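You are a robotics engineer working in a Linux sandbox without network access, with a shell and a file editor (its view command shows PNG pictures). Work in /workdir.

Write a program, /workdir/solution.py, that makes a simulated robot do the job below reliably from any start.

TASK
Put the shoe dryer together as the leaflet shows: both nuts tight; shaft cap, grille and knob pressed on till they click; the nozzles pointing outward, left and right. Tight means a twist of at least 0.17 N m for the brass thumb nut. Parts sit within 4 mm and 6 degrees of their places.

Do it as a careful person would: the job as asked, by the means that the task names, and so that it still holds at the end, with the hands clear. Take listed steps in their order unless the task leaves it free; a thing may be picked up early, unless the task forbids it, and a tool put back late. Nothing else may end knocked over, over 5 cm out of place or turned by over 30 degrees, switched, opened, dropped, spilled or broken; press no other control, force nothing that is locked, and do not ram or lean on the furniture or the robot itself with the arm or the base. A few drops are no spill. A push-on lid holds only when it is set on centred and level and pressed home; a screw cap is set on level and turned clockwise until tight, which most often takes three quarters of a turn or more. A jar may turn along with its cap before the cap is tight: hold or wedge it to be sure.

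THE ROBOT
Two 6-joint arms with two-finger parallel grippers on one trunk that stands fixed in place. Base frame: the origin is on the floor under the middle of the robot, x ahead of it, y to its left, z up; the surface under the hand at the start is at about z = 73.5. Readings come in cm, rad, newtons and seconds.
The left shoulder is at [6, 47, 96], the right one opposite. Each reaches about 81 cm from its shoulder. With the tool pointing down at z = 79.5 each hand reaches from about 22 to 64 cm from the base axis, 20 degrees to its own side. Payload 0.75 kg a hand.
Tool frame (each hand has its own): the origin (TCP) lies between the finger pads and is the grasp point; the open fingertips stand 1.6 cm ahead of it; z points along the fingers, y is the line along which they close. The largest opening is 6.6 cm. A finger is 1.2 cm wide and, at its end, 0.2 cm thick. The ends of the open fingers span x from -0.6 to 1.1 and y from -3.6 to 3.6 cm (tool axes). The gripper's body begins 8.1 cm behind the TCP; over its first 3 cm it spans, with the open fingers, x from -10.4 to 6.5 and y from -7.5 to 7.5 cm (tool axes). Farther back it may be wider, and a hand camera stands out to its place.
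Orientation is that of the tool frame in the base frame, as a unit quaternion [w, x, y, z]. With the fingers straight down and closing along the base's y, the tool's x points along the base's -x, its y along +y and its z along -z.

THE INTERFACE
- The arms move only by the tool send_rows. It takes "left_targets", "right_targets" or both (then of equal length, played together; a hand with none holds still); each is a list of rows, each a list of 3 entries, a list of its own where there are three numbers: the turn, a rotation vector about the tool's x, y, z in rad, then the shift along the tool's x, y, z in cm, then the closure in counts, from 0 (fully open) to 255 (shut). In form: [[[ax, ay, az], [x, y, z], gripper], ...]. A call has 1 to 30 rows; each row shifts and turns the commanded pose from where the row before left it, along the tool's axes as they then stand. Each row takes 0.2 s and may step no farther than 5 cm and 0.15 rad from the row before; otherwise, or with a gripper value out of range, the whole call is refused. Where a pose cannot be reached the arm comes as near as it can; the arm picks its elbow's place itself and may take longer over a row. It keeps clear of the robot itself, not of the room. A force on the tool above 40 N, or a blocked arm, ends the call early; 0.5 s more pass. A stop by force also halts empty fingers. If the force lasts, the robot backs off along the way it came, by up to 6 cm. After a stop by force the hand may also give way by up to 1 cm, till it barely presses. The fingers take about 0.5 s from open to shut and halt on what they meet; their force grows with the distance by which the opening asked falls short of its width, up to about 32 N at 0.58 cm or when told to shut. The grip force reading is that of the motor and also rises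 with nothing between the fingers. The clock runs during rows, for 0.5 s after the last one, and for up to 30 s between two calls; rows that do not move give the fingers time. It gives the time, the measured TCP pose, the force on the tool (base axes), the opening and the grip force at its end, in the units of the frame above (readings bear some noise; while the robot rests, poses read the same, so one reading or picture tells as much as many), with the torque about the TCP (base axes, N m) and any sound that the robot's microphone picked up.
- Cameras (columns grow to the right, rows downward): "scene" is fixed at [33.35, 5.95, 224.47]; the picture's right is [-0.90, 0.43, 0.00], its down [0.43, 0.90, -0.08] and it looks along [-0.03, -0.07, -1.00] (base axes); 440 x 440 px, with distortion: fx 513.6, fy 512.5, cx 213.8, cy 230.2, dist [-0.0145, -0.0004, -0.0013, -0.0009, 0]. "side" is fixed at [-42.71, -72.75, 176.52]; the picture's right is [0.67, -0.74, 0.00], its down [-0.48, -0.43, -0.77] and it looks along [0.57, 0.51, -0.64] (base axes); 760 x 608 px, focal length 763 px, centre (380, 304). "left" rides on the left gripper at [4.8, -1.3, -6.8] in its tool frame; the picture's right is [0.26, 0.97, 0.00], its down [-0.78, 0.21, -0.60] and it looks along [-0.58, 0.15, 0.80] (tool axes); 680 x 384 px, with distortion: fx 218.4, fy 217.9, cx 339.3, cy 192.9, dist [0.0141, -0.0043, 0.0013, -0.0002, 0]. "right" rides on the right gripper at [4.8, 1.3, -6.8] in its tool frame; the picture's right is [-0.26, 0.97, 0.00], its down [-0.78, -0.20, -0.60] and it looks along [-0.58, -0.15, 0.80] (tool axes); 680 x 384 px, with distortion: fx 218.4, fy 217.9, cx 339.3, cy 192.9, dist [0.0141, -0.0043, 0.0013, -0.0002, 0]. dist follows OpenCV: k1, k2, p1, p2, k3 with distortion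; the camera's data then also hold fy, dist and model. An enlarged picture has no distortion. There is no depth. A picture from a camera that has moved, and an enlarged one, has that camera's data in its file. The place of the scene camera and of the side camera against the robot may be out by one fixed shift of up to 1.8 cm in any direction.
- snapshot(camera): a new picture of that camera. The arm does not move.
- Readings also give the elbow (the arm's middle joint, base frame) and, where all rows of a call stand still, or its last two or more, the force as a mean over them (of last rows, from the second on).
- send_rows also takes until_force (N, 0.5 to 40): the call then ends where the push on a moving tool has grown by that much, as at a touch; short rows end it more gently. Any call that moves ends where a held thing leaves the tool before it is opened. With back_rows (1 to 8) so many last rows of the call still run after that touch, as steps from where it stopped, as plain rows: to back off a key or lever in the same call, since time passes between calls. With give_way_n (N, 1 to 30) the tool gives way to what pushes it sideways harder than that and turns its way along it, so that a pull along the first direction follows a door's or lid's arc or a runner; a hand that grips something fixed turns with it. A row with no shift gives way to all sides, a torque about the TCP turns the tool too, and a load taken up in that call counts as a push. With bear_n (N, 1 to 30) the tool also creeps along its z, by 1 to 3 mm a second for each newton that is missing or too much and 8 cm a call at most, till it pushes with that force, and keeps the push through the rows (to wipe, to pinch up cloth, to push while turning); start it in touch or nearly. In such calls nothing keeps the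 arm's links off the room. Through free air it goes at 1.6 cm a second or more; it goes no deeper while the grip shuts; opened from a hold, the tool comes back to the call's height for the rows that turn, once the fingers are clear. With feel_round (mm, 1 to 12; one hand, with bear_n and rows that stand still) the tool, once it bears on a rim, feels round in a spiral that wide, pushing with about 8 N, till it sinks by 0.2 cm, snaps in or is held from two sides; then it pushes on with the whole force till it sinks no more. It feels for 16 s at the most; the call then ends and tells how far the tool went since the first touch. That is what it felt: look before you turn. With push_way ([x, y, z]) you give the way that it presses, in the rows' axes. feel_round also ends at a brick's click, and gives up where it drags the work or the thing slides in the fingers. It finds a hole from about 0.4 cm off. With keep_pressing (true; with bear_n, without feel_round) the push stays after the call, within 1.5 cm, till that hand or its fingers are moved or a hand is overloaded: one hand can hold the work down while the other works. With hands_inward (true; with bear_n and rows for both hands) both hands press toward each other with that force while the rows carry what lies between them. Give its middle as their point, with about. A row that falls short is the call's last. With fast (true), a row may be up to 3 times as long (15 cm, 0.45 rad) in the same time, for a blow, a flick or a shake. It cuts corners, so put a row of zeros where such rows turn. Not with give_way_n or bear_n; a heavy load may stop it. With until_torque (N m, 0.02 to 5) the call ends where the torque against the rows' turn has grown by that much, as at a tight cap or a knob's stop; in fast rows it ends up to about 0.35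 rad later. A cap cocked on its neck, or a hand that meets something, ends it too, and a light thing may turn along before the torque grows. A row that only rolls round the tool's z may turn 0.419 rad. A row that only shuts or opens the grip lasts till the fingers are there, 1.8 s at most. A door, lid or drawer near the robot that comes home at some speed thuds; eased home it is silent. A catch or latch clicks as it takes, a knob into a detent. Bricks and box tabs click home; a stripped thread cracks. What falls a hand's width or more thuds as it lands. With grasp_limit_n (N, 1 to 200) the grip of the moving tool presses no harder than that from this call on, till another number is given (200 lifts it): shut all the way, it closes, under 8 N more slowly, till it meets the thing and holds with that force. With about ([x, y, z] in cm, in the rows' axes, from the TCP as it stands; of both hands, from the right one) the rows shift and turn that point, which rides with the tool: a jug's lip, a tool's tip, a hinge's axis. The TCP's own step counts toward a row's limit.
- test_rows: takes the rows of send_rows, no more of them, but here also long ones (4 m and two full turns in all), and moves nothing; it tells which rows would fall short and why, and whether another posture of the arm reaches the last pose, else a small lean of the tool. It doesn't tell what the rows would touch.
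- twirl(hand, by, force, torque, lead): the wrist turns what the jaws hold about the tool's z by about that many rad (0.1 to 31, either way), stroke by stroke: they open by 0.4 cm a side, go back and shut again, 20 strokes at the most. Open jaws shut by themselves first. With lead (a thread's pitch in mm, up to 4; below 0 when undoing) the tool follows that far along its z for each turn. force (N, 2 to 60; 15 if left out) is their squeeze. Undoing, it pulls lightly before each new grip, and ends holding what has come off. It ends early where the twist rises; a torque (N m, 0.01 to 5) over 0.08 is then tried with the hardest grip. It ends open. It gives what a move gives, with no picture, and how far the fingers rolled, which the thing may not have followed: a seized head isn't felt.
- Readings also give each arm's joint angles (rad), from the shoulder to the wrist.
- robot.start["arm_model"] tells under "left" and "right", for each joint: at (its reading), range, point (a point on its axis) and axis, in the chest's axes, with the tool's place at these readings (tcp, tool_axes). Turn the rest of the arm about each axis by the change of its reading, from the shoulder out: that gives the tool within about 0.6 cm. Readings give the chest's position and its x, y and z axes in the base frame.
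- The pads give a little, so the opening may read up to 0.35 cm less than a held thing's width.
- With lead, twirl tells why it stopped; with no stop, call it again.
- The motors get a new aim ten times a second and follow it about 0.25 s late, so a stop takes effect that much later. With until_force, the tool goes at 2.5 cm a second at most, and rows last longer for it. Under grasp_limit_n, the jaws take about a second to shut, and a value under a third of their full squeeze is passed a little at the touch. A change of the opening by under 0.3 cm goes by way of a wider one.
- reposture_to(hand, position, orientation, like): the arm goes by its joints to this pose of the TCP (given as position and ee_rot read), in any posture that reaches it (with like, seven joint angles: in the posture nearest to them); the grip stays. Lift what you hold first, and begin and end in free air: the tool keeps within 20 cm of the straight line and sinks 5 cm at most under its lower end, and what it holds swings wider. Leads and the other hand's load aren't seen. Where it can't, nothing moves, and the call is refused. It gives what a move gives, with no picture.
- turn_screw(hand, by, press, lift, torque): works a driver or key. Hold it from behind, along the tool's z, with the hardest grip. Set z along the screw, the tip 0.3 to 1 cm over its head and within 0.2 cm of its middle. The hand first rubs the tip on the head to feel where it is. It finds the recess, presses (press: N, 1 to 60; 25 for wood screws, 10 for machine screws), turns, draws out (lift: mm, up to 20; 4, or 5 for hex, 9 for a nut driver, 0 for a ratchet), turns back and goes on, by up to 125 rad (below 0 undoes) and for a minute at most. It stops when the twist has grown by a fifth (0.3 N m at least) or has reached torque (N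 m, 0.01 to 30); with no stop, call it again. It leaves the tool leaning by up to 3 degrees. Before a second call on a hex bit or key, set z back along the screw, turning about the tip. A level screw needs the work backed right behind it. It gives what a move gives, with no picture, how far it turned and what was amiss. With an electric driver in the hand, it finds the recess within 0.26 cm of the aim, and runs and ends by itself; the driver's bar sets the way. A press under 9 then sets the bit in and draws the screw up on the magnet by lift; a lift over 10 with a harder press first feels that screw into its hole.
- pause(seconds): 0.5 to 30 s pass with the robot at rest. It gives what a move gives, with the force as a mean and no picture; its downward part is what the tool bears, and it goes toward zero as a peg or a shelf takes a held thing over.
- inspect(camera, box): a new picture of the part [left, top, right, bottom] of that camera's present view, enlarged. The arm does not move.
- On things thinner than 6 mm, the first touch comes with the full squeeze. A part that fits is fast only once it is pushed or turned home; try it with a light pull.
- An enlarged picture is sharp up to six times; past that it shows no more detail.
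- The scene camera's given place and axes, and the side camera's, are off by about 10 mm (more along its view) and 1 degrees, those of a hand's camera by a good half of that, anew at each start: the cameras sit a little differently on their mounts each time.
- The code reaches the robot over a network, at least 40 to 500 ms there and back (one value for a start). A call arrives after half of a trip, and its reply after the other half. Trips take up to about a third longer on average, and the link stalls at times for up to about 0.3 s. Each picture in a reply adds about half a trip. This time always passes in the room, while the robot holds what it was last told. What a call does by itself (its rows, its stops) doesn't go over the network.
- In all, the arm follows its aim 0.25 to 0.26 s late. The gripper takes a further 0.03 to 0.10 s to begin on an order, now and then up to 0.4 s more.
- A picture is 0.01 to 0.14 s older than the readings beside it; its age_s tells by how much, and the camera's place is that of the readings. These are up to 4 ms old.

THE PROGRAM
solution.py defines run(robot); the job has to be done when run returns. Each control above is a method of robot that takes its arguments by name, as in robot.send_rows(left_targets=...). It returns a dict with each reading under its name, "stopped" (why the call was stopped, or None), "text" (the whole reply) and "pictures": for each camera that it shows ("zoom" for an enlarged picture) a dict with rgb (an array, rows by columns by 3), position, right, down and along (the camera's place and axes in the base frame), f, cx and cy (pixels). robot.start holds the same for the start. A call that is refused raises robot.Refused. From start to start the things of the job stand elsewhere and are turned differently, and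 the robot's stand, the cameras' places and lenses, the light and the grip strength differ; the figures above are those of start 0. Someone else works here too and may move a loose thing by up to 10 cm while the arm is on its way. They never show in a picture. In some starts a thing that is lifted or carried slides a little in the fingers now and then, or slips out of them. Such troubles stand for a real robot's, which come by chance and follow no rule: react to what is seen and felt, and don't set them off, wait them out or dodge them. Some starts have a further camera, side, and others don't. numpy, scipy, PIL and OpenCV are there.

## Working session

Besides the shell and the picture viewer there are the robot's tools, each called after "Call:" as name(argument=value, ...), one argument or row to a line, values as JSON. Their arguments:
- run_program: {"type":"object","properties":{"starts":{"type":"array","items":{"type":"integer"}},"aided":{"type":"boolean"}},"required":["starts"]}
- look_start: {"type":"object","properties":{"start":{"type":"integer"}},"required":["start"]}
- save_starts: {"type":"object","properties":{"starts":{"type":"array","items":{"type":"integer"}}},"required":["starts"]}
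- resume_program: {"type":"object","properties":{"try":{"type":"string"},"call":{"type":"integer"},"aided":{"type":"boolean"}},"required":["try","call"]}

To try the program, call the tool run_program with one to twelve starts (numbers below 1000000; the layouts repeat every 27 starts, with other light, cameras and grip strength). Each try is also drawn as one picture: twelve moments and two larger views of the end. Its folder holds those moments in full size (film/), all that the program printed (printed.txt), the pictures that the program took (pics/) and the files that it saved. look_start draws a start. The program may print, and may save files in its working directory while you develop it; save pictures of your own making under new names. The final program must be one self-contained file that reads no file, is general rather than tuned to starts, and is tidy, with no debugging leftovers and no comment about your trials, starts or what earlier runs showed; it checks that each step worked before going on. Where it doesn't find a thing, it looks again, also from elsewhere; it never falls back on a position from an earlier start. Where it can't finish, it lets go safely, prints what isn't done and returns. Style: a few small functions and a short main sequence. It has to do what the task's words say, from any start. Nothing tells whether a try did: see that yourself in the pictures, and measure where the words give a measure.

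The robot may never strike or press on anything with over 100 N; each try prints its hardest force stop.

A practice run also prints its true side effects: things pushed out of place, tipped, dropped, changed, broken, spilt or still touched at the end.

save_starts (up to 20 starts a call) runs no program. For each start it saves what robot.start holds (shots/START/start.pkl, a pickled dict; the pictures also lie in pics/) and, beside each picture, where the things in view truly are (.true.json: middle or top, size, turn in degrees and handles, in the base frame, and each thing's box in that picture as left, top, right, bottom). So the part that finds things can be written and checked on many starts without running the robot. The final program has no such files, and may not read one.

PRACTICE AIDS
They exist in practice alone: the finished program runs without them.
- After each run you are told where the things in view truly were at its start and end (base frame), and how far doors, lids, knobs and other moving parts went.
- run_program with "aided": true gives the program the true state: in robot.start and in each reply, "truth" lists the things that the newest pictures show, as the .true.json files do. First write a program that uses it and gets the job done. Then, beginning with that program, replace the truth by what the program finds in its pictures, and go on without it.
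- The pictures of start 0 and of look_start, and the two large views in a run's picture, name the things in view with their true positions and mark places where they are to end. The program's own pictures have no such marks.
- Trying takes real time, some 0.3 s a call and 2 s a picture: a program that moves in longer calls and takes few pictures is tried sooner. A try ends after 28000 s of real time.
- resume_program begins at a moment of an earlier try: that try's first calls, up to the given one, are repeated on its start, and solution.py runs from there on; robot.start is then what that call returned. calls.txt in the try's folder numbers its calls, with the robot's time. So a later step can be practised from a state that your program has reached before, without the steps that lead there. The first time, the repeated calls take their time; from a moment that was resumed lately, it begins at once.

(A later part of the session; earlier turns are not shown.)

View /workdir/v/a.png

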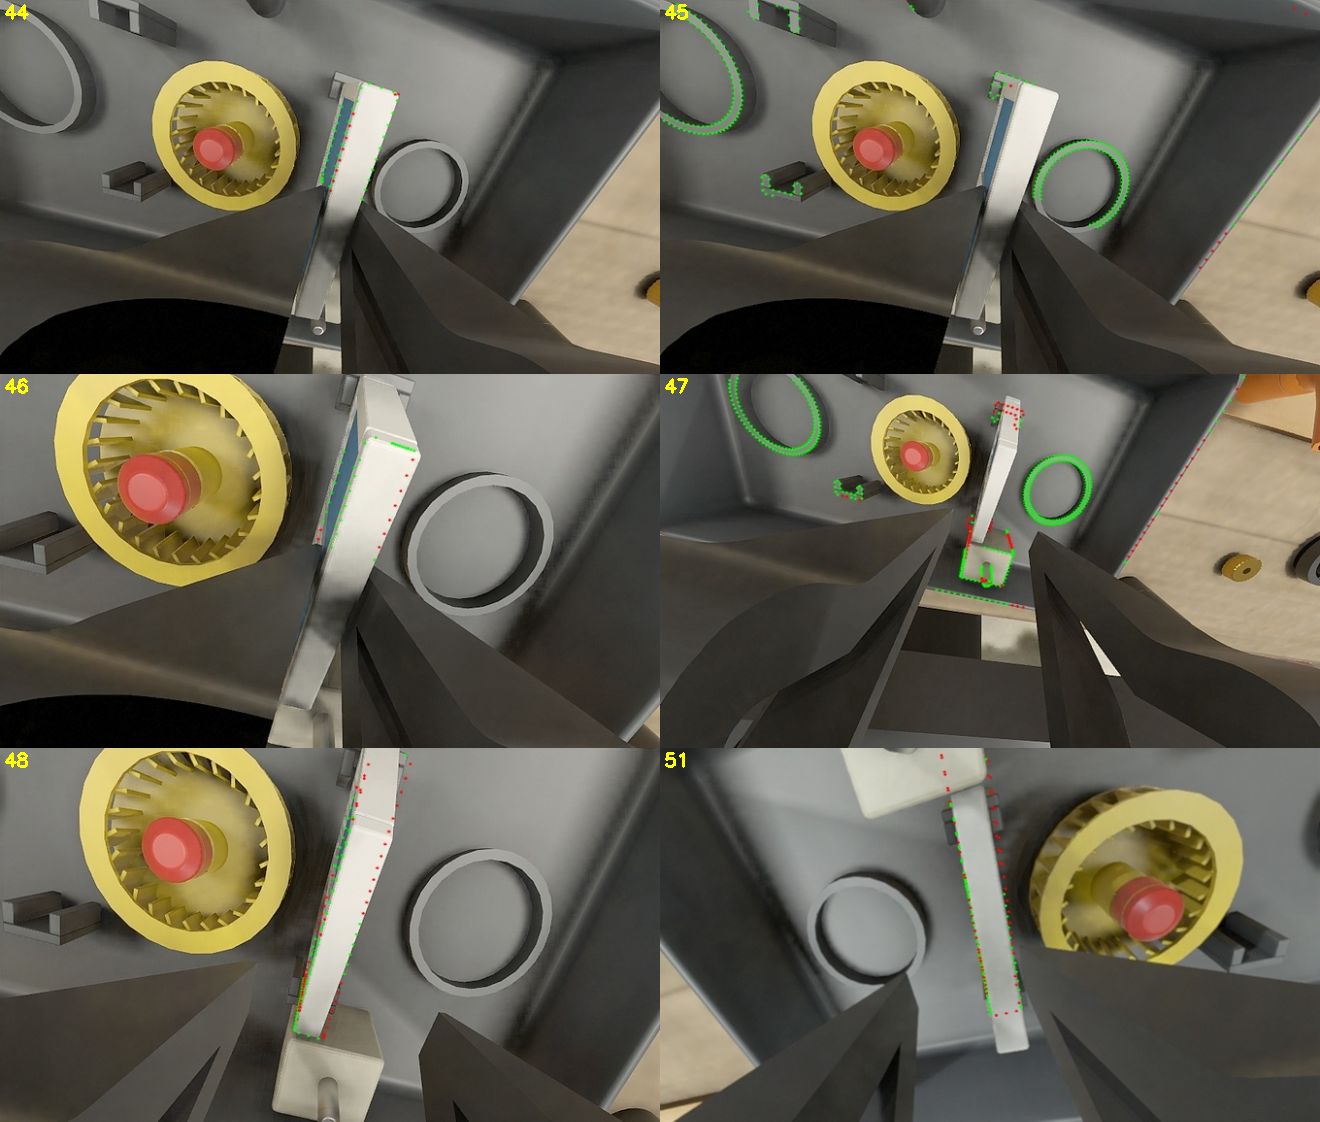

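```bash
cd /workdir; f(){ awk '/== done cap/{f=1} /== done pot/{f=0} f' runs/022_start$1/log.txt | grep -v "found\|travel\|AUDIT" | cut -c1-130 | sed -e ':a;N;$!ba;s/\n     \[o/ [o/g' | head -$2; }; f 46 42; echo; f 31 85; grep -h -A12 '"blue filter"' shots/0/pics/000_scene.true.json | head -30 | tr -d '\n '
```

```text
== done cap call 257 cpu 93 wall 767
MOVE filter left True 4.6 [23.86 35.94 78.95] [-0.12 -0.01 -0.99] [38.53  2.49 74.1 ]
  track filter 0.68 142 [ 1.91  0.54 -0.05] [0.33 0.03 1.01] [o048]
  track filter 0.7 136 [-0.17 -0.1  -0.06] [ 0.09 -0.   -0.31] [o049]
   ease 1.6 left 0.08 [ 1.9 -0.1  2.7] None
  at pick [-0.04 -0.03  0.06]
  hold 0.83 39 0.69 [-0.    0.08  0.03 -1.91  0.91 -0.11] [o050]
  housing 0.44 318 [ 0.01  0.24 -0.44] [-1.89 -0.17 13.82] [o051]
  hold 0.87 39 0.69 [-0.02 -0.07  0.06  0.76  0.01  0.16] [o052]
  seat 0.41 324 [ 0.08 -0.    0.02] load off [ -1.24  -0.31   5.83   1.81  -0.47 -12.07] [o053]
  hold 0.83 39 0.71 [-0.06 -0.    0.06  0.15 -1.4  -0.28] [o054]
  seat 0.37 238 [-0.01 -0.01 -0.  ] load off [ 0.14 -0.26  4.34 -1.17  1.53  0.72] [o055]
      0 [ 0.14 -0.26] 1.34 [-2.4  4.5  6.9] [ 1.17 -1.53 -0.72]
      1 [ 0.46 -0.28] 1.1 [ 1.6 -1.   9.6] [ 1.46 -0.93 -0.96]
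      2 [ 0.7  -0.05] 0.79 [ 7.8 -4.3 10.2] [ 1.19 -0.08 -1.48]
      3 [0.88 0.14] 0.5 [11.9 -7.7 10.7] [ 1.35  0.49 -1.48]
      4 [0.8  0.25] 0.53 [12.6 -6.  10.3] [ 0.85  0.85 -1.37]
      5 [0.72 0.32] 0.55 [13.1 -5.7 10.4] [ 0.62  0.93 -1.37]
      6 [0.6  0.35] 0.59 [14.6 -5.6 11.9] [ 0.48  0.9  -1.02]
      7 [0.35 0.37] 0.66 [13.3 -1.  11.3] [ 0.15  0.84 -0.94]
      8 [-0.1   0.36] 0.7 [10.4  3.3  9.3] [-0.29  0.43 -0.41]
      9 [-0.18  0.28] 0.67 [7.3 7.8 7.9] [-0.75  0.26 -0.15]
      10 [-0.15  0.14] 0.64 [ 4.3 10.7 12.7] [-0.77  0.15  0.19]
      11 [-0.11  0.03] 0.61 [ 8.5  7.7 13.3] [-0.85  0.03  0.97]
      12 [-0.1  -0.03] 0.6 [ 8.4  7.7 11.8] [-0.62  0.06  0.99]
      13 [-0.1  -0.09] 0.59 [ 9.   5.7 12.3] [-0.47 -0.03  0.77]
      14 [-0.07 -0.16] 0.57 [ 9.5  4.2 12.9] [-0.24  0.01  0.68]
      15 [-0.07 -0.21] 0.54 [ 9.9  2.7 12. ] [-0.1   0.03  0.44]
      16 [-0.06 -0.21] 0.52 [10.2  2.1 12.9] [-0.09  0.03  0.33]
      17 [-0.02 -0.2 ] 0.49 [12.5 -0.3 13. ] [0.05 0.05 0.12]
      18 [ 0.04 -0.1 ] 0.29 [13.7 -3.2 12.9] [ 0.21  0.07 -0.42]
      19 [ 0.06 -0.05] 0.21 [15.  -5.3 12.1] [ 0.47  0.1  -0.74]
      20 [ 0.04 -0.01] 0.2 [16.6 -5.3 10.8] [ 0.47  0.1  -0.73]
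      21 [0.07 0.02] 0.18 [15.4 -3.9 10.7] [ 0.46  0.09 -0.6 ]
      22 [0.06 0.05] 0.18 [16.1 -5.2 11.9] [ 0.46  0.09 -0.59]
      23 [0.05 0.07] 0.17 [16.7 -6.   9.9] [ 0.45  0.09 -0.48]
      24 [-0.08  0.14] 0.16 [9.7 2.2 8.4] [ 0.25 -0.17 -0.51]
      25 [-0.14  0.13] 0.16 [7.1 6.6 7.5] [ 0.13 -0.3  -0.31]
      26 [-0.11 -0.02] 0.11 [ 5.9  9.  10.6] [-0.01 -0.31  0.02]
      27 [-0.09 -0.04] 0.09 [ 6.   7.5 10. ] [-0.14 -0.44  0.22]
      28 [-0.09 -0.06] 0.09 [ 8.   6.3 10.1] [-0.14 -0.44  0.22]
      29 [-0.02 -0.13] 0.02 [ 8.8  2.  10.6] [ 0.04 -0.19  0.48]

== done cap call 235 cpu 192 wall 842 [o072] [o073]
MOVE filter left True 4.4 [32.28 32.07 78.95] [-0.12  0.02 -0.99] [34.52 -4.74 74.1 ]
  track filter 0.61 153 [-0.05 -0.06 -0.09] [ 0.02  0.07 -0.28] [o074]
  track filter 0.63 129 [-0.72 -0.    0.12] [-1.02  0.18 -0.05] [o075]
  track filter 0.6 161 [ 0.22 -0.1  -0.02] [-0.24  0.11  0.19] [o076]
   ease 1.54 left 0.19 [0.8 0.8 1.3] None
  at pick [-0.14  0.04 -0.13]
  hold 0.71 31 0.68 [-0.3   0.22  0.03 -2.66  1.48 -0.58] [o077]
  housing 0.76 352 [-0.06  0.05 -0.1 ] [0.04 0.55 0.04] [o078]
  hold 0.87 35 0.68 [-0.09 -0.02 -0.02  0.3  -0.73  0.19] [o079]
  seat 0.59 306 [ 0.17 -0.14  0.19] load off [-0.26  0.58  4.71  2.29 -0.35 -0.42] [o080]
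  hold 0.86 31 0.68 [ 0.02 -0.01 -0.01  0.04  0.08  0.05] [o081]
  seat 0.75 258 [ 0.04 -0.05  0.01] load off [ 0.22 -0.13  4.03 -0.06 -0.31  0.08] [o082]
      0 [ 0.22 -0.13] 1.03 [ 1.1 -2.3  1.4] [ 0.06  0.31 -0.08]
      1 [0.04 0.19] 0.24 [ 2.6 -2.8  0.4] [-0.33  0.04 -0.12]
      2 [-0.01  0.13] 0.25 [-1.9  3.3  0.3] [-0.17 -0.12 -0.11]
      3 [-0.    0.12] 0.25 [-1.7  4.1  0.7] [-0.17 -0.12 -0.12]
      4 [-0.05  0.13] 0.15 [-5.1  6.3  0.7] [-0.17 -0.12 -0.1 ]
      5 [ 0.04 -0.06] 0.02 [-4.1  6.9 -0.2] [-0.    0.04 -0.11]
      6 [ 0.04 -0.09] 0.02 [-3.7  5.6  1.1] [-0.    0.04 -0.11]
      7 [ 0.1  -0.18] -0.01 [-0.9  1.5  2.2] [ 0.24  0.12 -0.1 ]
      8 [ 0.14 -0.23] -0.04 [ 1.7 -1.   9.9] [ 0.32  0.2  -0.02]
      9 [ 0.12 -0.23] -0.06 [ 3.7 -8.2  9.5] [0.81 0.34 0.05]
      10 [ 0.1  -0.19] -0.05 [ 2.4 -4.   7.1] [0.8  0.51 0.15]
      11 [-0.24  0.05] -0.27 [ 2.7 -4.9  0.6] [0.42 0.1  0.11]
      12 [-0.24  0.05] -0.27 [ 0.1 -1.7 -0.5] [0.42 0.1  0.11]
      13 [-0.24  0.05] -0.27 [-2.5  1.3 -0.7] [0.34 0.18 0.02]
      14 [-0.24  0.07] -0.4 [-3.2  4.1  0.2] [-0.16 -0.12  0.13]
   ease 2.9 left 0.49 [-2.   2.2  5.8] None
   ease 0.49 left 0.52 [-0.2 -1.8  3.9] stopped in row 1 (left hand): the force 
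  hold 0.87 31 0.68 [ 0.02 -0.02 -0.02  0.41  0.14 -0.01] [o083]
   in [-0.07 -0.16  0.22]
  housing 0.73 446 [ 0.05 -0.03  0.07] [ 0.12  0.53 -0.07] [o084]
  track filter 0.67 167 [0.23 0.04 0.12] [ 2.64 -0.28  0.07] [o085]
  FINAL filter False [ 0.09 -0.22  0.36  2.11 -0.64  0.04]
== done filter call 279 cpu 200 wall 924 [o086] [o087]
MOVE filter left True 8.9 [33.36 36.29 78.8 ] [-0.37  0.07 -0.93] [43.   -5.15 74.1 ]
  track filter 0.6 139 [-0.15 -0.   -0.19] [-0.22  0.01  0.02] [o088]
  track filter 0.6 164 [ 0.01  0.01 -0.05] [-0.06  0.04  0.02] [o089]
   ease 1.35 left 0.13 [ 0.9 -0.7  2.1] None
  at pick [ 0.09 -0.09 -0.03]
  hold 0.75 61 0.68 [ 0.2   0.06  0.04 -1.1   2.41 -1.07] [o090]
  housing 0.64 434 [-0.02  0.09 -0.08] [-0.09  0.    0.18] [o091]
  hold 0.81 57 0.68 [ 0.04  0.01  0.04 -0.1   0.66  0.08] [o092]
  seat 0.66 382 [-0.02 -0.01  0.05] load off [-0.36  0.11  5.21  0.44 -0.1  -0.84] [o093]
  hold 0.88 37 0.68 [-0.02  0.   -0.   -0.11 -0.23  0.16] [o094]
  seat 0.69 294 [-0.03  0.02 -0.03] load off [-0.06  0.46  3.19  0.85  0.71  0.05] [o095]
      0 [-0.06  0.46] 0.19 [ 0.8 -1.   1.9] [-0.85 -0.71 -0.05]
      1 [-0.16  0.54] -0.33 [-5.7  6.5  1.3] [-1.25 -1.17 -0.38]
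      2 [0.03 0.31] -0.34 [-4.8  6.9  1.4] [-0.92 -0.84 -0.36]
      3 [0.06 0.24] -0.37 [-8.3 11.   6.3] [-0.98 -0.78 -0.55]
   ease 2.95 left 2.92 [-4.3  5.  -0.2] stopped in row 1 (left hand): the force 
   press 6 [-0.07  0.5   2.54] [ 3.2 -3.8  5.4] [-0.14  0.49  1.09  0.3   1.95 -0.53]
   press 8 [-0.08  0.49  2.53] [ 2.2 -3.2  6.2] [-0.09  0.72  0.65  0.4   1.55 -0.67]
   press 10 [-0.08  0.48  2.53] [-2.6  2.8  6.3] [-0.08  0.9   0.74  0.47  1.05 -0.64]
  hold 0.8 56 0.68 [ 0.03  0.01  0.05  0.18  0.46 -0.59] [o096]
   in [-0.1   0.44  2.49]
  housing 0.62 494 [0.01 0.04 0.04] [-0.03  0.04  0.2 ] [o097]
  track filter 0.26 169 [ 0.17 -0.53 -2.53] [-0.9   0.41 -0.83] [o098]
Trouble: the filter is not to be seen in its place
  housing 0.51 562 [ 0.09 -0.04 -0.08] [-0.24  0.06 -0.25] [o099]
  track filter 0.21 173 [-0.1  -0.61 -0.76] [-0.57 -1.29 -0.03] [o100] [o101]
  housing 0.56 464 [-1.6  -0.66 -0.08] [ 0.13  0.33 -0.34] [o102] [o103] [o104] [o105] [o106] [o107]
MOVE filter left True 9.7 [49.67 32.19 79.08] [ 0.37 -0.05 -0.93] [41.4  -5.73 74.1 ]
  track filter 0.3 212 [ 0.77  0.02 -0.54] [-0.28  0.02 -0.48] [o108]
Trouble: the filter is not where it was
  housing 0.62 415 [-0.02 -0.1  -0.  ] [ 0.11  0.33 -0.03] [o109] [o110] [o111] [o112] [o113] [o114] [o115] [o116] [o117] [o118] [o119]
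Trouble: no filter is to be seen
  housing 0.63 387 [-0.02 -0.1  -0.01] [ 0.08  0.35 -0.03] [o120] [o121] [o122] [o123] [o124] [o125] [o126] [o127] [o128] [o129] [o130]
Trouble: no filter is to be seen
  housing 0.61 427 [-0.02 -0.1  -0.01] [ 0.1   0.33 -0.03] [o131] [o132] [o133] [o134] [o135] [o136] [o137] [o138] [o139] [o140] [o141]
Trouble: no filter is to be seen
  housing 0.62 409 [-0.02 -0.09 -0.01] [ 0.1   0.33 -0.03] [o142] [o143] [o144] [o145] [o146] [o147] [o148] [o149] [o150] [o151] [o152]
Trouble: no filter is to be seen
  housing 0.62 408 [-0.02 -0.09 -0.01] [ 0.09  0.34 -0.03] [o153] [o154] [o155] [o156] [o157] [o158] [o159] [o160] [o161] [o162] [o163]
Trouble: no filter is to be seen
Stopped: no filter is to be seen
Not done: filter, pot, pot, lid, nut, nut, grille, knob, long tube, long tube, short tube, short tube, nozzle, nozzle, nozzle, noz
{"time_s":0.0,"things":[{"name":"dryerhousing","centre":[41.8,-4.6,77.5],"size":[27.0,15.0,8.0],"yaw":-83.0,"tilt":0,"foot_top_z":[73.5,81.5],"box":[121,197,203,288]},{"name":"yellowfanwheel","centre":[27.2,-5.1,74.6],"size":[5.4,5.4,2.2],"yaw":-95.0,"tilt":0,"foot_top_z":[73.5,75.7],"box":[204,214,222,234]},{"name":"bluefilter","centre":[26.5,39.0,76.5],"size":[6.4,0.8,4.8],"yaw":-4.0,"tilt":0,"foot_top_z":[74.1,78.9],"box":[269,355,292,368]},{"name":"greencharcoalpot","centre":[34.5,23.5,75.6],"size":[4.0,4.0,4.2],"yaw":-85.0,"tilt":0,"foot_top_z":[73.5,77.7],"box":[225,316,239,331]},{"name":"bluefilter","centre":[26.2,34.6,76.5],"size":[6.4,0.8,4.8],"yaw":-4.0,"tilt":0,"foot_top_z":[74.1,78.9],"box":[263,340,287,353]},{"name":"greencharcoalpot","centre":[26.1,21.5,75.6],"size":[4.0,4.0,4.2],"yaw":157.0,"tilt":0,"foot_top_z":[73.5,77.7]},{"name":"dryerlid","centre":[48.9,26.8,74.8],"size":[27.0,15.0,2.6],"yaw":-86.0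,"tilt":0,"foot_top_z":[73.5,76.1],"box":[148,301,236,408]},{"name":"longairtube","centre":[60.8,-31.9,80.6],"size":[3.4,3.4,14.2],"yaw":93.0,"tilt":0,"foot_top_z":[73.5,87.7],"box":[54,178,79,196]},{"name":"orangenozzle","centre":[42.1,-23.0,77.9],"size":[6.2,3.4,7.3],"yaw":180.0,"tilt":0,"foot_top_z":[74.3,81.6],"box":[131,183,147,198]},{"name":"longairtube","centre":[54.6,-23.8,80.6],"size":[3.4,3.4,14.2],"yaw":-57.0,"tilt":0,"foot_top_z":[73.5,87.7],"box":[87,195,109,212]},{"name":"orangenozzle","centre":[34.3,-25.0,77.1],"size":[6.2,3.4,7.3],"yaw":-85.0,"tilt":0,"foot_top_z":[73.5,80.8],"box":[157,161,172,184]},{"name":"shortairtube","centre":[26.4,-28.9,77.6],"size":[3.4,3.4,8.2],"yaw":-129.0,"tilt":0,"foot_top_z":[73.5,81.7],"box":[174,141,188,157]},{"name":"orangenozzle","centre":[32.4,-44.1,77.1],"size":[6.2,3.4,7.3],"yaw":130.0,"tilt":0,"foot_top_z":[73.5,80.8],"box":[132,104,150,119]},{"name":"shortairtube","centre":[61.6,-14.4,77.6],"size":[3.4,3.4,8.2],"yaw":8.0,"tilt":0,"foot_top_z":[73.5,81.7],"box":[84,238,101,250]},{"name":"orangenozzle","centre":[59.3,-48.9,77.1],"size":[6.2,3.4,7.3],"yaw":171.0,"tilt":0,"foot_top_z":[73.5,80.8],"box":[41,126,59,145]},{"name":"redshaftcap","centre":[31.1,18.8,74.2],"size":[1.4,1.4,1.5],"yaw":100.0,"tilt":0,"foot_top_z":[73.5,75.0]}]}
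```

```bash
cd /workdir; cat src/c_track.py; sed -n 95,242p src/a_geom.py
```

```text
# ---------------------------------------------------------------- fitting shapes to pictures

PAD = 48


class Lens:
    """A pinhole camera at a pose."""

    def __init__(self, picture, camera):
        self.f, self.centre = picture["f"], np.array([picture["cx"], picture["cy"]])
        self.size, self.camera, self.eye = np.array(picture["rgb"].shape[1::-1]), camera, camera[:3, 3]

    def local(self, points):
        return (points - self.camera[:3, 3]) @ self.camera[:3, :3]

    def pixels(self, points):
        p = self.local(points)
        return self.centre + self.f * p[..., :2] / np.maximum(p[..., 2:], 0.1)

    def inside(self, points, margin=3):
        at = self.pixels(points)
        return ((at > margin) & (at < self.size - 1 - margin)).all(-1) & (self.local(points)[..., 2] > 1)

    def on_level(self, pixels, z):
        """Where the rays of these pixels meet the height z."""
        flat_rays = (np.asarray(pixels, float) - self.centre) / self.f
        rays = flat_rays @ self.camera[:3, :2].T + self.camera[:3, 2]
        return self.camera[:3, 3] + rays * (z - self.camera[2, 3]) / np.minimum(rays[..., 2:], -0.05)


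class View(Lens):
    """An undistorted picture, its camera's pose and the solids that block it."""

    def __init__(self, picture, camera, blockers=()):
        super().__init__(picture, camera)
        self.rgb, self.blockers, self.maps = np.ascontiguousarray(picture["rgb"]), list(blockers), {}
        light = cv2.GaussianBlur(np.log(self.rgb.astype(np.float32) + 20), (0, 0), 0.9)
        gx, gy = (cv2.Sobel(light, -1, a, 1 - a, scale=1 / 8) for a in (1, 0))
        mean = np.full((1, 3), 1 / 3)
        self.tensor = cv2.merge([cv2.transform(g, mean) for g in (gx * gx, gx * gy, gy * gy)])
        self.slope = cv2.merge([cv2.transform(g, mean) for g in (gx, gy)])
        self.faint = max(0.018, 3.0 * math.sqrt(np.median(self.tensor[::4, ::4, 0])))

    def free(self, points):
        seen = self.inside(points)
        if seen.any():
            aim = unit(points[seen].mean(0) - self.eye)
            spread = math.acos(min(1, (unit(points[seen] - self.eye) @ aim).min()))
            for hull in self.blockers:
                way = hull.middle - self.eye
                far = math.sqrt(way @ way)
                if far < hull.radius or math.acos(min(1, way @ aim / far)) < spread + math.asin(hull.radius / far):
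                    seen[seen] = ~hull.hides(points[seen], self.eye)
        return seen

    def visible(self, shape, T, most=1200):
        """The contour samples of the shape at T (in its own frame) that this view shows."""
        eye = carry(inv(T), self.camera[:3, 3])
        rows = shape.contours(eye)
        rows = rows[self.free(carry(T, rows[:, :3]))]
        rows = rows[abs((unit(rows[:, :3] - eye) * rows[:, 3:6]).sum(1)) < 0.985]
        rows = rows[np.linspace(0, len(rows) - 1, min(len(rows), most)).astype(int)]
        for hull in shape.hulls:
            rows = rows[~hull.hides(rows[:, :3], eye)]
        return rows

    def project(self, rows, T):
        points = carry(T, rows[:, :3])
        at = self.pixels(points)
        along = unit(self.pixels(points + 0.01 * rows[:, 3:6] @ T[:3, :3].T) - at)
        return points, at, np.c_[-along[:, 1], along[:, 0]]

    def sample(self, image, at):
        at = at.astype(np.float32)
        return cv2.remap(image, at[..., 0], at[..., 1], cv2.INTER_LINEAR)

    def contrast(self, tensor, nx, ny):
        """Edge contrast across the normal (nx, ny), less that along it."""
        across = nx * nx * tensor[..., 0] + 2 * nx * ny * tensor[..., 1] + ny * ny * tensor[..., 2]
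        along = tensor[..., 0] + tensor[..., 2] - across
        return np.sqrt(np.maximum(across - 3 * along, 0))

    def nearest_edges(self, at, normals, shades, reach):
        """Per sample: the signed distance to the likeliest edge, and its strength."""
        steps = np.arange(-reach - 1, reach + 2)
        spots = at[:, None] + steps[:, None] * normals[:, None]
        along = 1.5 * np.c_[normals[:, 1], -normals[:, 0]][:, None]
        tensor = sum(self.sample(self.tensor, spots + k * along) for k in (-1, 0, 1)) / 3
        c = self.contrast(tensor, normals[:, :1], normals[:, 1:])
        left, mid, right = c[:, :-2], c[:, 1:-1], c[:, 2:]
        rise = (self.sample(self.slope, spots[:, 1:-1]) * normals[:, None]).sum(2) * shades[:, None]
        strength = (mid / (mid + 0.5 * self.faint)) ** 2 * ((mid > left) & (mid >= right) & (rise <= 0))
        best = np.arange(len(at)), (strength * np.exp(-(steps[1:-1] / (1.3 * reach)) ** 2)).argmax(1)
        fine = 0.5 * (left - right)[best] / np.minimum((left - 2 * mid + right)[best], -1e-9)
        return steps[1:-1][best[1]] + np.clip(fine, -0.5, 0.5), strength[best]

    def edge_maps(self, cell):
        """Coarse, padded maps of edge strength for eight directions."""
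        if cell not in self.maps:
            maps = []
            for a in np.arange(8) * math.pi / 8:
                c = self.contrast(self.tensor, math.cos(a), math.sin(a))
                c = cv2.dilate(c * c / (c * c + 2 * self.faint ** 2), np.ones((cell + 1, cell + 1)))
                maps.append(np.pad(cv2.GaussianBlur(c[cell // 2::cell, cell // 2::cell], (0, 0), 0.6), PAD))
            self.maps[cell] = maps
        return self.maps[cell]

    def best_shifts(self, shape, T, reach, count, paint=None):
        """Scores and poses, shifted across the view by up to reach cm, where the edges
        match best; with a paint mask, also where the body lies on that paint."""
        rows = self.visible(shape, T, 160)
        if len(rows) < 12:
            return []
        points, at, normals = self.project(rows, T)
        scale = self.f / self.local(points)[:, 2].mean()
        cell = int(np.clip(math.sqrt(reach * scale) / 2, 2, 8))
        n = min(math.ceil(reach * scale / cell), PAD - 2)
        maps = self.edge_maps(cell)
        bins = np.round(np.arctan2(normals[:, 1], normals[:, 0]) * 8 / math.pi).astype(int) % 8
        corners = (at // cell).astype(int) + PAD - n
        score = sum(maps[b][v:v + 2 * n + 1, u:u + 2 * n + 1] for b, (u, v) in zip(bins, corners)) / len(at)
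        if paint is not None:
            grid = cell * np.stack(np.meshgrid(*[np.arange(-n, n + 1)] * 2), -1).reshape(-1, 2)
            body = self.sample(paint, self.pixels(carry(T, shape.body))[:, None] + grid)
            score *= body.mean(0).reshape(score.shape) ** 0.5
        peaks = np.argwhere(score == cv2.dilate(score, np.ones((5, 5))))
        peaks = peaks[np.argsort(-score[tuple(peaks.T)])[:count]]
        middle = points.mean(0)
        aims = middle + (peaks[:, ::-1] - n) @ self.camera[:3, :2].T * cell / scale
        return [(score[tuple(p)], pose(self.eye, between(middle - self.eye, aim - self.eye)) @ pose(-self.eye) @ T)
                for p, aim in zip(peaks, aims)]


class Fit:
    """A fitted pose, the share of its edges that were found, and its covariance about the middle."""

    def __init__(self, T, score=0.0, count=0, cover=np.eye(6) * 99, middle=(0, 0, 0)):
        self.T, self.score, self.count, self.cover, self.middle = T, score, count, cover, middle
        self.spread = np.sqrt(np.diag(cover))


def doubt(shift, tilt, axes=np.eye(3)):
    """Information matrix for a pose known to shift (cm) and tilt (degrees) along axes."""
    sigma = np.r_[np.broadcast_to(shift, 3), np.broadcast_to(tilt, 3) * DEG]
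    frame = np.kron(np.eye(2), axes)
    return frame @ np.diag(sigma ** -2.0) @ frame.T


def edge_equations(view, rows, T, pivot, reach):
    points, at, normals = view.project(rows, T)
    miss, strength = view.nearest_edges(at, normals, rows[:, 6], reach)
    p = view.local(points)
    pull = np.c_[normals, -(normals * p[:, :2]).sum(1) / p[:, 2]] * (view.f / p[:, 2:]) @ view.camera[:3, :3].T
    return np.c_[pull, cross(points - pivot, pull)], miss, strength, view.f / p[:, 2]


def refine(shape, views, T, prior, information, reaches=(9, 6, 4, 3, 2, 2)):
    """Move T till the shape's edges lie on those of the views."""
    middle = shape.middle
    for k, reach in enumerate(reaches):
        if k % 2 == 0:
            seen = [(v, rows) for v in views for rows in [v.visible(shape, T)] if len(rows) > 5]
        if not seen:
            return Fit(T)
        pivot = carry(T, middle)
        parts = [edge_equations(v, rows, T, pivot, reach) for v, rows in seen]
        J, miss, strength, scale = (np.concatenate(p) for p in zip(*parts))
        noise = np.hypot(0.6, 0.012 * scale)
        drift, step = offset(T, prior, middle), np.zeros(6)
        for width in (0.6 * reach, 0.35 * reach, 0.2 * reach):
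            weight = strength / (1 + ((miss - J @ step) / np.hypot(width, noise)) ** 2) ** 2
            weight *= 0.15 / (noise ** 2 + 0.01 * reach ** 2)
            H = J.T @ (J * weight[:, None]) + information
            step = np.linalg.solve(H, J.T @ (weight * miss) - information @ drift)
        T = nudged(T, step, pivot)
    score = np.mean(strength * np.exp(-0.5 * ((miss - J @ step) / (1.6 * noise)) ** 2))
    return Fit(T, score, len(miss), inv(H), middle)


def locate(shape, views, prior, information, reach=0.0, tries=3):
    """The best fit within about reach cm of the prior pose."""
    starts = [prior] + ([T for _, T in views[0].best_shifts(shape, prior, reach, tries)] if reach else [])
    fits = [refine(shape, views, T, prior, information) for T in starts]
    most = max(f.count for f in fits)
    return max(fits, key=lambda f: f.score * min(1, f.count / (0.6 * most + 1)))
            corners = hull.points[hull.vertices]
            planes = np.unique(hull.equations.round(5), axis=0)
        self.corners, self.planes = corners, planes
        self.middle = corners.mean(0)
        self.radius = norm(corners - self.middle, axis=1).max()

    def moved(self, T):
        normals = self.planes[:, :3] @ T[:3, :3].T
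        return Hull(carry(T, self.corners), np.c_[normals, self.planes[:, 3] - normals @ T[:3, 3]])

    def gap(self, points):
        return (points @ self.planes[:, :3].T + self.planes[:, 3]).max(-1)

    def hides(self, points, eye, skin=0.04):
        rays = eye - points
        along = np.clip(((self.middle - points) * rays).sum(1) / (rays * rays).sum(1), 0, 1)
        hidden = norm(points + along[:, None] * rays - self.middle, axis=1) < self.radius
        if hidden.any():
            height = points[hidden] @ self.planes[:, :3].T + self.planes[:, 3] + skin
            rate = rays[hidden] @ self.planes[:, :3].T
            cut = -height / np.where(abs(rate) < 1e-9, 1e-9, rate)
            enter = np.where(rate < 0, cut, 0).max(1)
            hidden[hidden] = np.maximum(enter, 0) < np.where(rate >= 0, cut, 1).min(1)
        return hidden


class Shape:
    """What a thing shows: sharp edges (point, tangent, shade), round sections whose
    outline depends on the view (centre, axis, shade, radius, taper) and solid hulls.
    Shade is 1 where the inner (left) side is the lighter one, -1 the darker, 0 either."""

    def __init__(self, edges=(), sections=(), hulls=()):
        self.edges = np.reshape(edges, (-1, 7))
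        self.sections = np.reshape(sections, (-1, 9))
        self.hulls = list(hulls)

    def __add__(self, other):
        return Shape(np.r_[self.edges, other.edges], np.r_[self.sections, other.sections],
                     self.hulls + other.hulls)

    def moved(self, T):
        def move(rows):
            return np.c_[carry(T, rows[:, :3]), rows[:, 3:6] @ T[:3, :3].T, rows[:, 6:]]
        return Shape(move(self.edges), move(self.sections), [h.moved(T) for h in self.hulls])

    def at(self, *places):
        return sum((self.moved(flat(*p)) for p in places), Shape())

    def corners(self):
        return np.concatenate([h.corners for h in self.hulls] or [self.edges[:, :3]])

    def middle(self):
        return (self.corners.min(0) + self.corners.max(0)) / 2

    def radius(self):
        return norm(self.corners - self.middle, axis=1).max()

    def body(self):
        """Points spread through the inside."""
        points = np.random.default_rng(0).uniform(self.corners.min(0), self.corners.max(0), (1000, 3))
        return points[np.min([h.gap(points) for h in self.hulls], 0) < -0.08][:40]

    def contours(self, eye):
        """Points and tangents of all edges and outlines, as seen from eye."""
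        centre, axis, shade, radius, taper = np.split(self.sections, [3, 6, 7, 8], axis=1)
        rise = ((eye - centre) * axis).sum(1, keepdims=True)
        across = eye - centre - rise * axis
        cos = (radius + taper * rise) / np.maximum(norm(across, axis=1, keepdims=True), 1e-6)
        sin = np.sqrt(np.clip(1 - cos ** 2, 0, 1))
        rows = [self.edges]
        for side in (-1, 1):
            out = cos * unit(across) + side * sin * cross(axis, unit(across))
            point = centre + radius * out
            tangent = unit(cross(eye - point, out - taper * axis))
            rows.append(np.c_[point, tangent, shade][abs(cos[:, 0]) < 0.97])
        return np.concatenate(rows)


def circle(radius, z, shade=0, count=None):
    a = np.linspace(0, 2 * math.pi, count or 16 + 12 * round(radius * 2), endpoint=False)
    return Shape([(radius * math.cos(t), radius * math.sin(t), z, -math.sin(t), math.cos(t), 0, shade) for t in a])


def path(points, shade=0, spacing=0.25):
    shape = Shape()
    for a, b in itertools.pairwise(np.array(points, float)):
        count = max(1, round(norm(b - a) / spacing))
        shape += Shape([(*(a + (k + 0.5) / count * (b - a)), *unit(b - a), shade) for k in range(count)])
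    return shape


def rectangle(x, y, z, shade=0, corner=0.0, spacing=0.25):
    """The level outline from -x to x and -y to y, its corners rounded."""
    angles = np.linspace(0, math.pi / 2, 4 if corner else 1)
    points = [(a * (x - corner) + corner * math.cos(t), b * (y - corner) + corner * math.sin(t), z)
              for k, (a, b) in enumerate([(1, 1), (-1, 1), (-1, -1), (1, -1)]) for t in angles + k * math.pi / 2]
    return path(points + points[:1], shade, spacing)


def solid(*spans):
    return Shape(hulls=[Hull(np.array(list(itertools.product(*spans)), float))])


def block(x, y, low, high, shade=0, spacing=0.25):
    shape = solid((-x, x), (-y, y), (low, high)) + rectangle(x, y, high, shade, 0, spacing)
    for a, b in itertools.product((-x, x), (-y, y)):
        shape += path([(a, b, low), (a, b, high)], 0, spacing)
    return shape


def cone(r0, z0, r1, z1, shade=0, spacing=0.2):
    count = max(1, round((z1 - z0) / spacing))
    steps = (np.arange(count) + 0.5) / count
    sections = [(0, 0, z0 + s * (z1 - z0), 0, 0, 1, shade, r0 + s * (r1 - r0), (r1 - r0) / (z1 - z0)) for s in steps]
    corners = np.r_[circle(r0, z0, 0, 14).edges, circle(r1, z1, 0, 14).edges][:, :3]
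    return Shape(sections=sections, hulls=[Hull(corners)])


def rod(radius, low, high, shade=0, spacing=0.2):
    return cone(radius, low, radius, high, shade, spacing)


def ring(inner, outer, z):
    """A level ring that is lighter than what lies beside it."""
    return circle(inner, z, -1) + circle(outer, z, 1)


def bead(edges, radius, shade=0):
    """A rounded edge whose middle line runs along the given edges."""
    rows = edges.edges
    return Shape(sections=np.c_[rows[:, :6], np.tile((shade, radius, 0), (len(rows), 1))])


def horn(knots, count=28):
    """A bent pipe through the knots (x, z, radius); also the pose of its mouth."""
    curve = CubicSpline(np.linspace(0, 1, len(knots)), knots)
    steps = np.linspace(0, 1, count + 1)
    sections, frames = [], []
    for (x, z, r), (dx, dz, dr) in zip(curve(steps), curve(steps, 1)):
        frames.append(pose((x, 0, z), turn((0, math.atan2(dx, dz), 0))))
        sections.append((x, 0, z, *frames[-1][:3, 2], 0, r, dr / math.hypot(dx, dz)))
    rims = [circle(s[7] - 0.02, 0, 0, 12).moved(T).edges[:, :3] for s, T in zip(sections, frames)]
    hulls = [Hull(np.r_[a, b]) for a, b in itertools.pairwise(rims[::4])]
    return Shape(sections=sections, hulls=hulls), frames[-1]
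```

```bash
cd /workdir; sed -n 255,275p runs/022_start31/calls.txt | cut -c1-260; ls runs/022_start31/pics | head -5; ls runs/022_start31/pics | wc -l; du -sh runs; df -h /workdir | tail -1; cat src/d_chain.py
```

```text
255 588.3 s inspect
256 589.6 s send_rows
257 589.7 s inspect
258 590.9 s send_rows
259 591.7 s send_rows
260 592.5 s send_rows
261 593.2 s send_rows
262 594.0 s send_rows
263 594.8 s send_rows
264 595.6 s send_rows
265 596.4 s send_rows
266 597.2 s send_rows
267 598.0 s send_rows
268 598.9 s send_rows
269 599.7 s send_rows
270 600.5 s send_rows
271 601.3 s send_rows
272 603.1 s send_rows
273 604.2 s send_rows
274 604.3 s inspect
275 605.3 s send_rows
000_left.json
000_left.png
000_right.json
000_right.png
000_scene.json
472
1.9G	runs
/dev/vda        252G  3.6G   78G   5% /


# ---------------------------------------------------------------- kinematics and calibration

SIDES = ("left", "right")
REACH = 59.9
JOINTS_LOW = np.array([-1.9, -1.2, 0, -2.0, 0.18, -2.85])
JOINTS_HIGH = np.array([1.9, 1.205, 2.85, 2.0, 2.08, 2.85])


def about_y(a):
    c, s = math.cos(a), math.sin(a)
    return np.array([[c, 0, s], [0, 1, 0], [-s, 0, c]])


def about_z(a):
    c, s = math.cos(a), math.sin(a)
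    return np.array([[c, -s, 0], [s, c, 0], [0, 0, 1]])


def camera_pose(picture):
    u, _, v = np.linalg.svd(np.c_[picture["right"], picture["down"], picture["along"]])
    return pose(picture["position"], u @ v)


def read_pose(reply, side):
    w, x, y, z = reply[side + "_ee_rot"]
    return pose(reply[side + "_position"], Rotation.from_quat([x, y, z, w]).as_matrix())


class Chain:
    """One arm's geometry, in the angles swing, shoulder, elbow, roll, pitch and spin."""

    def __init__(self, start, side):
        model = start["arm_model"][side]
        _, shoulder, _, elbow, _, wrist, _ = np.array(model["point"])
        self.shoulder = shoulder + start["chest position"]
        self.upper, self.lower, self.hand = norm(elbow - shoulder), norm(wrist - elbow), norm(model["tcp"] - wrist)
        self.bend = angle_between(UP, elbow - shoulder) - model["at"][1]

    def links(self, q):
        """Elbow, wrist and tool pose."""
        swing = about_z(q[0])
        elbow = self.shoulder + self.upper * (swing @ about_y(q[1] + self.bend))[:, 2]
        forearm = swing @ about_y(q[1] + q[2])
        wrist = elbow + self.lower * forearm[:, 2]
        axes = forearm @ about_z(q[3]) @ about_y(q[4]) @ about_z(q[5])
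        return elbow, wrist, pose(wrist + self.hand * axes[:, 2], axes)

    def tool(self, q):
        return self.links(q)[2]

    def levers(self, q, point):
        """How a point of the tool moves with each joint."""
        return np.array([carry(self.tool(q + d), point) - carry(self.tool(q), point) for d in np.eye(6) * 1e-5]) / 1e-5

    def wrist(self, T):
        """Where the wrist is from the shoulder; like joints, it takes one pose or many."""
        return T[..., :3, 3] - self.hand * T[..., :3, 2] - self.shoulder

    def joints(self, T):
        x, y, z = np.moveaxis(self.wrist(T), -1, 0)
        square = x * x + y * y + z * z - self.upper ** 2 - self.lower ** 2
        knee = np.arccos(np.clip(square / (2 * self.upper * self.lower), -1, 1))
        lift = np.arctan2(self.lower * np.sin(knee), self.upper + self.lower * np.cos(knee))
        swing, upper = np.arctan2(y, x), np.arctan2(np.hypot(x, y), z) - lift
        c, s, down, out = np.cos(swing), np.sin(swing), np.cos(upper + knee), np.sin(upper + knee)
        forearm = np.stack([c * down, s * down, -out, -s, c, 0 * c, c * out, s * out, down], -1)
        M = forearm.reshape(*np.shape(c), 3, 3) @ T[..., :3, :3]
        return np.stack([swing, upper - self.bend, knee + self.bend, np.arctan2(M[..., 1, 2], M[..., 0, 2]),
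                         np.arccos(np.clip(M[..., 2, 2], -1, 1)), np.arctan2(M[..., 2, 1], -M[..., 2, 0])], -1)

    def forearm(self, T):
        """Points along the underside of the forearm."""
        q = self.joints(T)
        swing, drop = q[..., None, 0], q[..., None, 1] + self.bend
        elbow = self.upper * np.stack([np.cos(swing) * np.sin(drop), np.sin(swing) * np.sin(drop), np.cos(drop)], -1)
        return self.shoulder - 4 * UP + elbow + np.linspace(0, 1, 7)[:, None] * (self.wrist(T)[..., None, :] - elbow)

    def strain(self, T):
        """How awkward a pose is for the arm: infinite where it is out of reach."""
        q, far = self.joints(T), norm(self.wrist(T), axis=-1)
        room = np.minimum(q - JOINTS_LOW, JOINTS_HIGH - q).min(-1)
        cost = 0.6 * np.maximum(far - 57, 0) + 0.1 * np.maximum(25 - far, 0)
        cost += 6 * np.maximum(0.3 - room, 0) + 60 * np.maximum(0.05 - room, 0)
        return np.where((room > 0) & (far < REACH), cost, np.inf)


class Calibration:
    """A Kalman filter for the joints' errors, the cameras' mounts and the housing's place."""

    SLOTS = {"left": 0, "right": 15, "scene": 30, "side": 36, "housing": 42}

    def __init__(self, start):
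        self.chains = {side: Chain(start, side) for side in SIDES}
        self.mounts = {name: camera_pose(picture) for name, picture in start["pictures"].items()}
        for side in SIDES:
            self.mounts[side] = inv(read_pose(start, side)) @ self.mounts[side]
        arm = np.r_[[0.4] * 3, np.array([0.7] * 3 + [0.6, 0.5, 0.5, 3, 3, 3, 0.4, 0.4, 0.4]) * DEG]
        fixed = [1.2] * 3 + [1.2 * DEG] * 3
        self.state, self.cover = np.zeros(45), np.diag(np.r_[arm, arm, fixed, fixed, 9, 9, 1] ** 2)

    def errors(self, side, q, state=None):
        """How far the joints truly lie from their readings: zero errors and sag."""
        x = (self.state if state is None else state)[self.SLOTS[side] + 6:]
        pitch = q[1] + q[2]
        sag = (0, x[6] * math.sin(q[1] + 0.2), x[7] * math.sin(pitch), 0, x[8] * math.sin(pitch + q[4]), 0)
        return x[:6] + sag

    def mount(self, name, state=None):
        x = (self.state if state is None else state)[self.SLOTS[name]:]
        return self.mounts[name] @ pose(x[:3], turn(x[3:6]))

    def camera(self, name, q=None, state=None):
        if name not in SIDES:
            return self.mount(name, state)
        return self.chains[name].tool(q + self.errors(name, q, state)) @ self.mount(name, state)

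    def housing(self, state=None):
        x, y, yaw = (self.state if state is None else state)[-3:]
        return flat(x, y, TABLE + FEET, yaw)

    def doubt_housing(self, shift, yaw, T=None):
        if T is not None:
            self.state[-3:] = *T[:2, 3], yaw_of(T)
        self.cover[-3:, -3:] += np.diag([shift ** 2, shift ** 2, yaw ** 2])

    def update(self, miss, cover, most=np.inf):
        """Take in a measurement whose miss(state) should be zero, unless it is too unlikely."""
        x = self.state.copy()
        for _ in range(2):
            here = miss(x)
            J = np.array([miss(x + d) - here for d in np.eye(len(x)) * 1e-5]).T / 1e-5
            news, spread = J @ (x - self.state) - here, J @ self.cover @ J.T + cover
            surprise = math.sqrt(news @ np.linalg.solve(spread, news))
            gain = self.cover @ J.T @ inv(spread + cover * max(0, surprise - 3.5) ** 2)
            x = self.state + gain @ news
        if surprise < most:
            self.state, self.cover = x, self.cover - gain @ J @ self.cover
        return surprise < most

    def see_housing(self, name, q, view, fit):
        """Take in a sighting of the housing; one that does not fit means that it has slid."""
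        def miss(x):
            return offset(self.camera(name, q, x) @ inv(view.camera) @ fit.T, self.housing(x), fit.middle)

        cover = 4 * fit.cover + inv(doubt(0.04, 0.12))
        if not self.update(miss, cover, 4):
            self.doubt_housing(1.0, 3 * DEG)
            self.update(miss, cover)

    def see_fingers(self, side, view, fit):
        seen = inv(view.camera) @ fit.T
        self.update(lambda x: offset(self.mount(side, x) @ seen, np.eye(4), fit.middle),
                    4 * fit.cover + inv(doubt(0.02, 0.15)))
```

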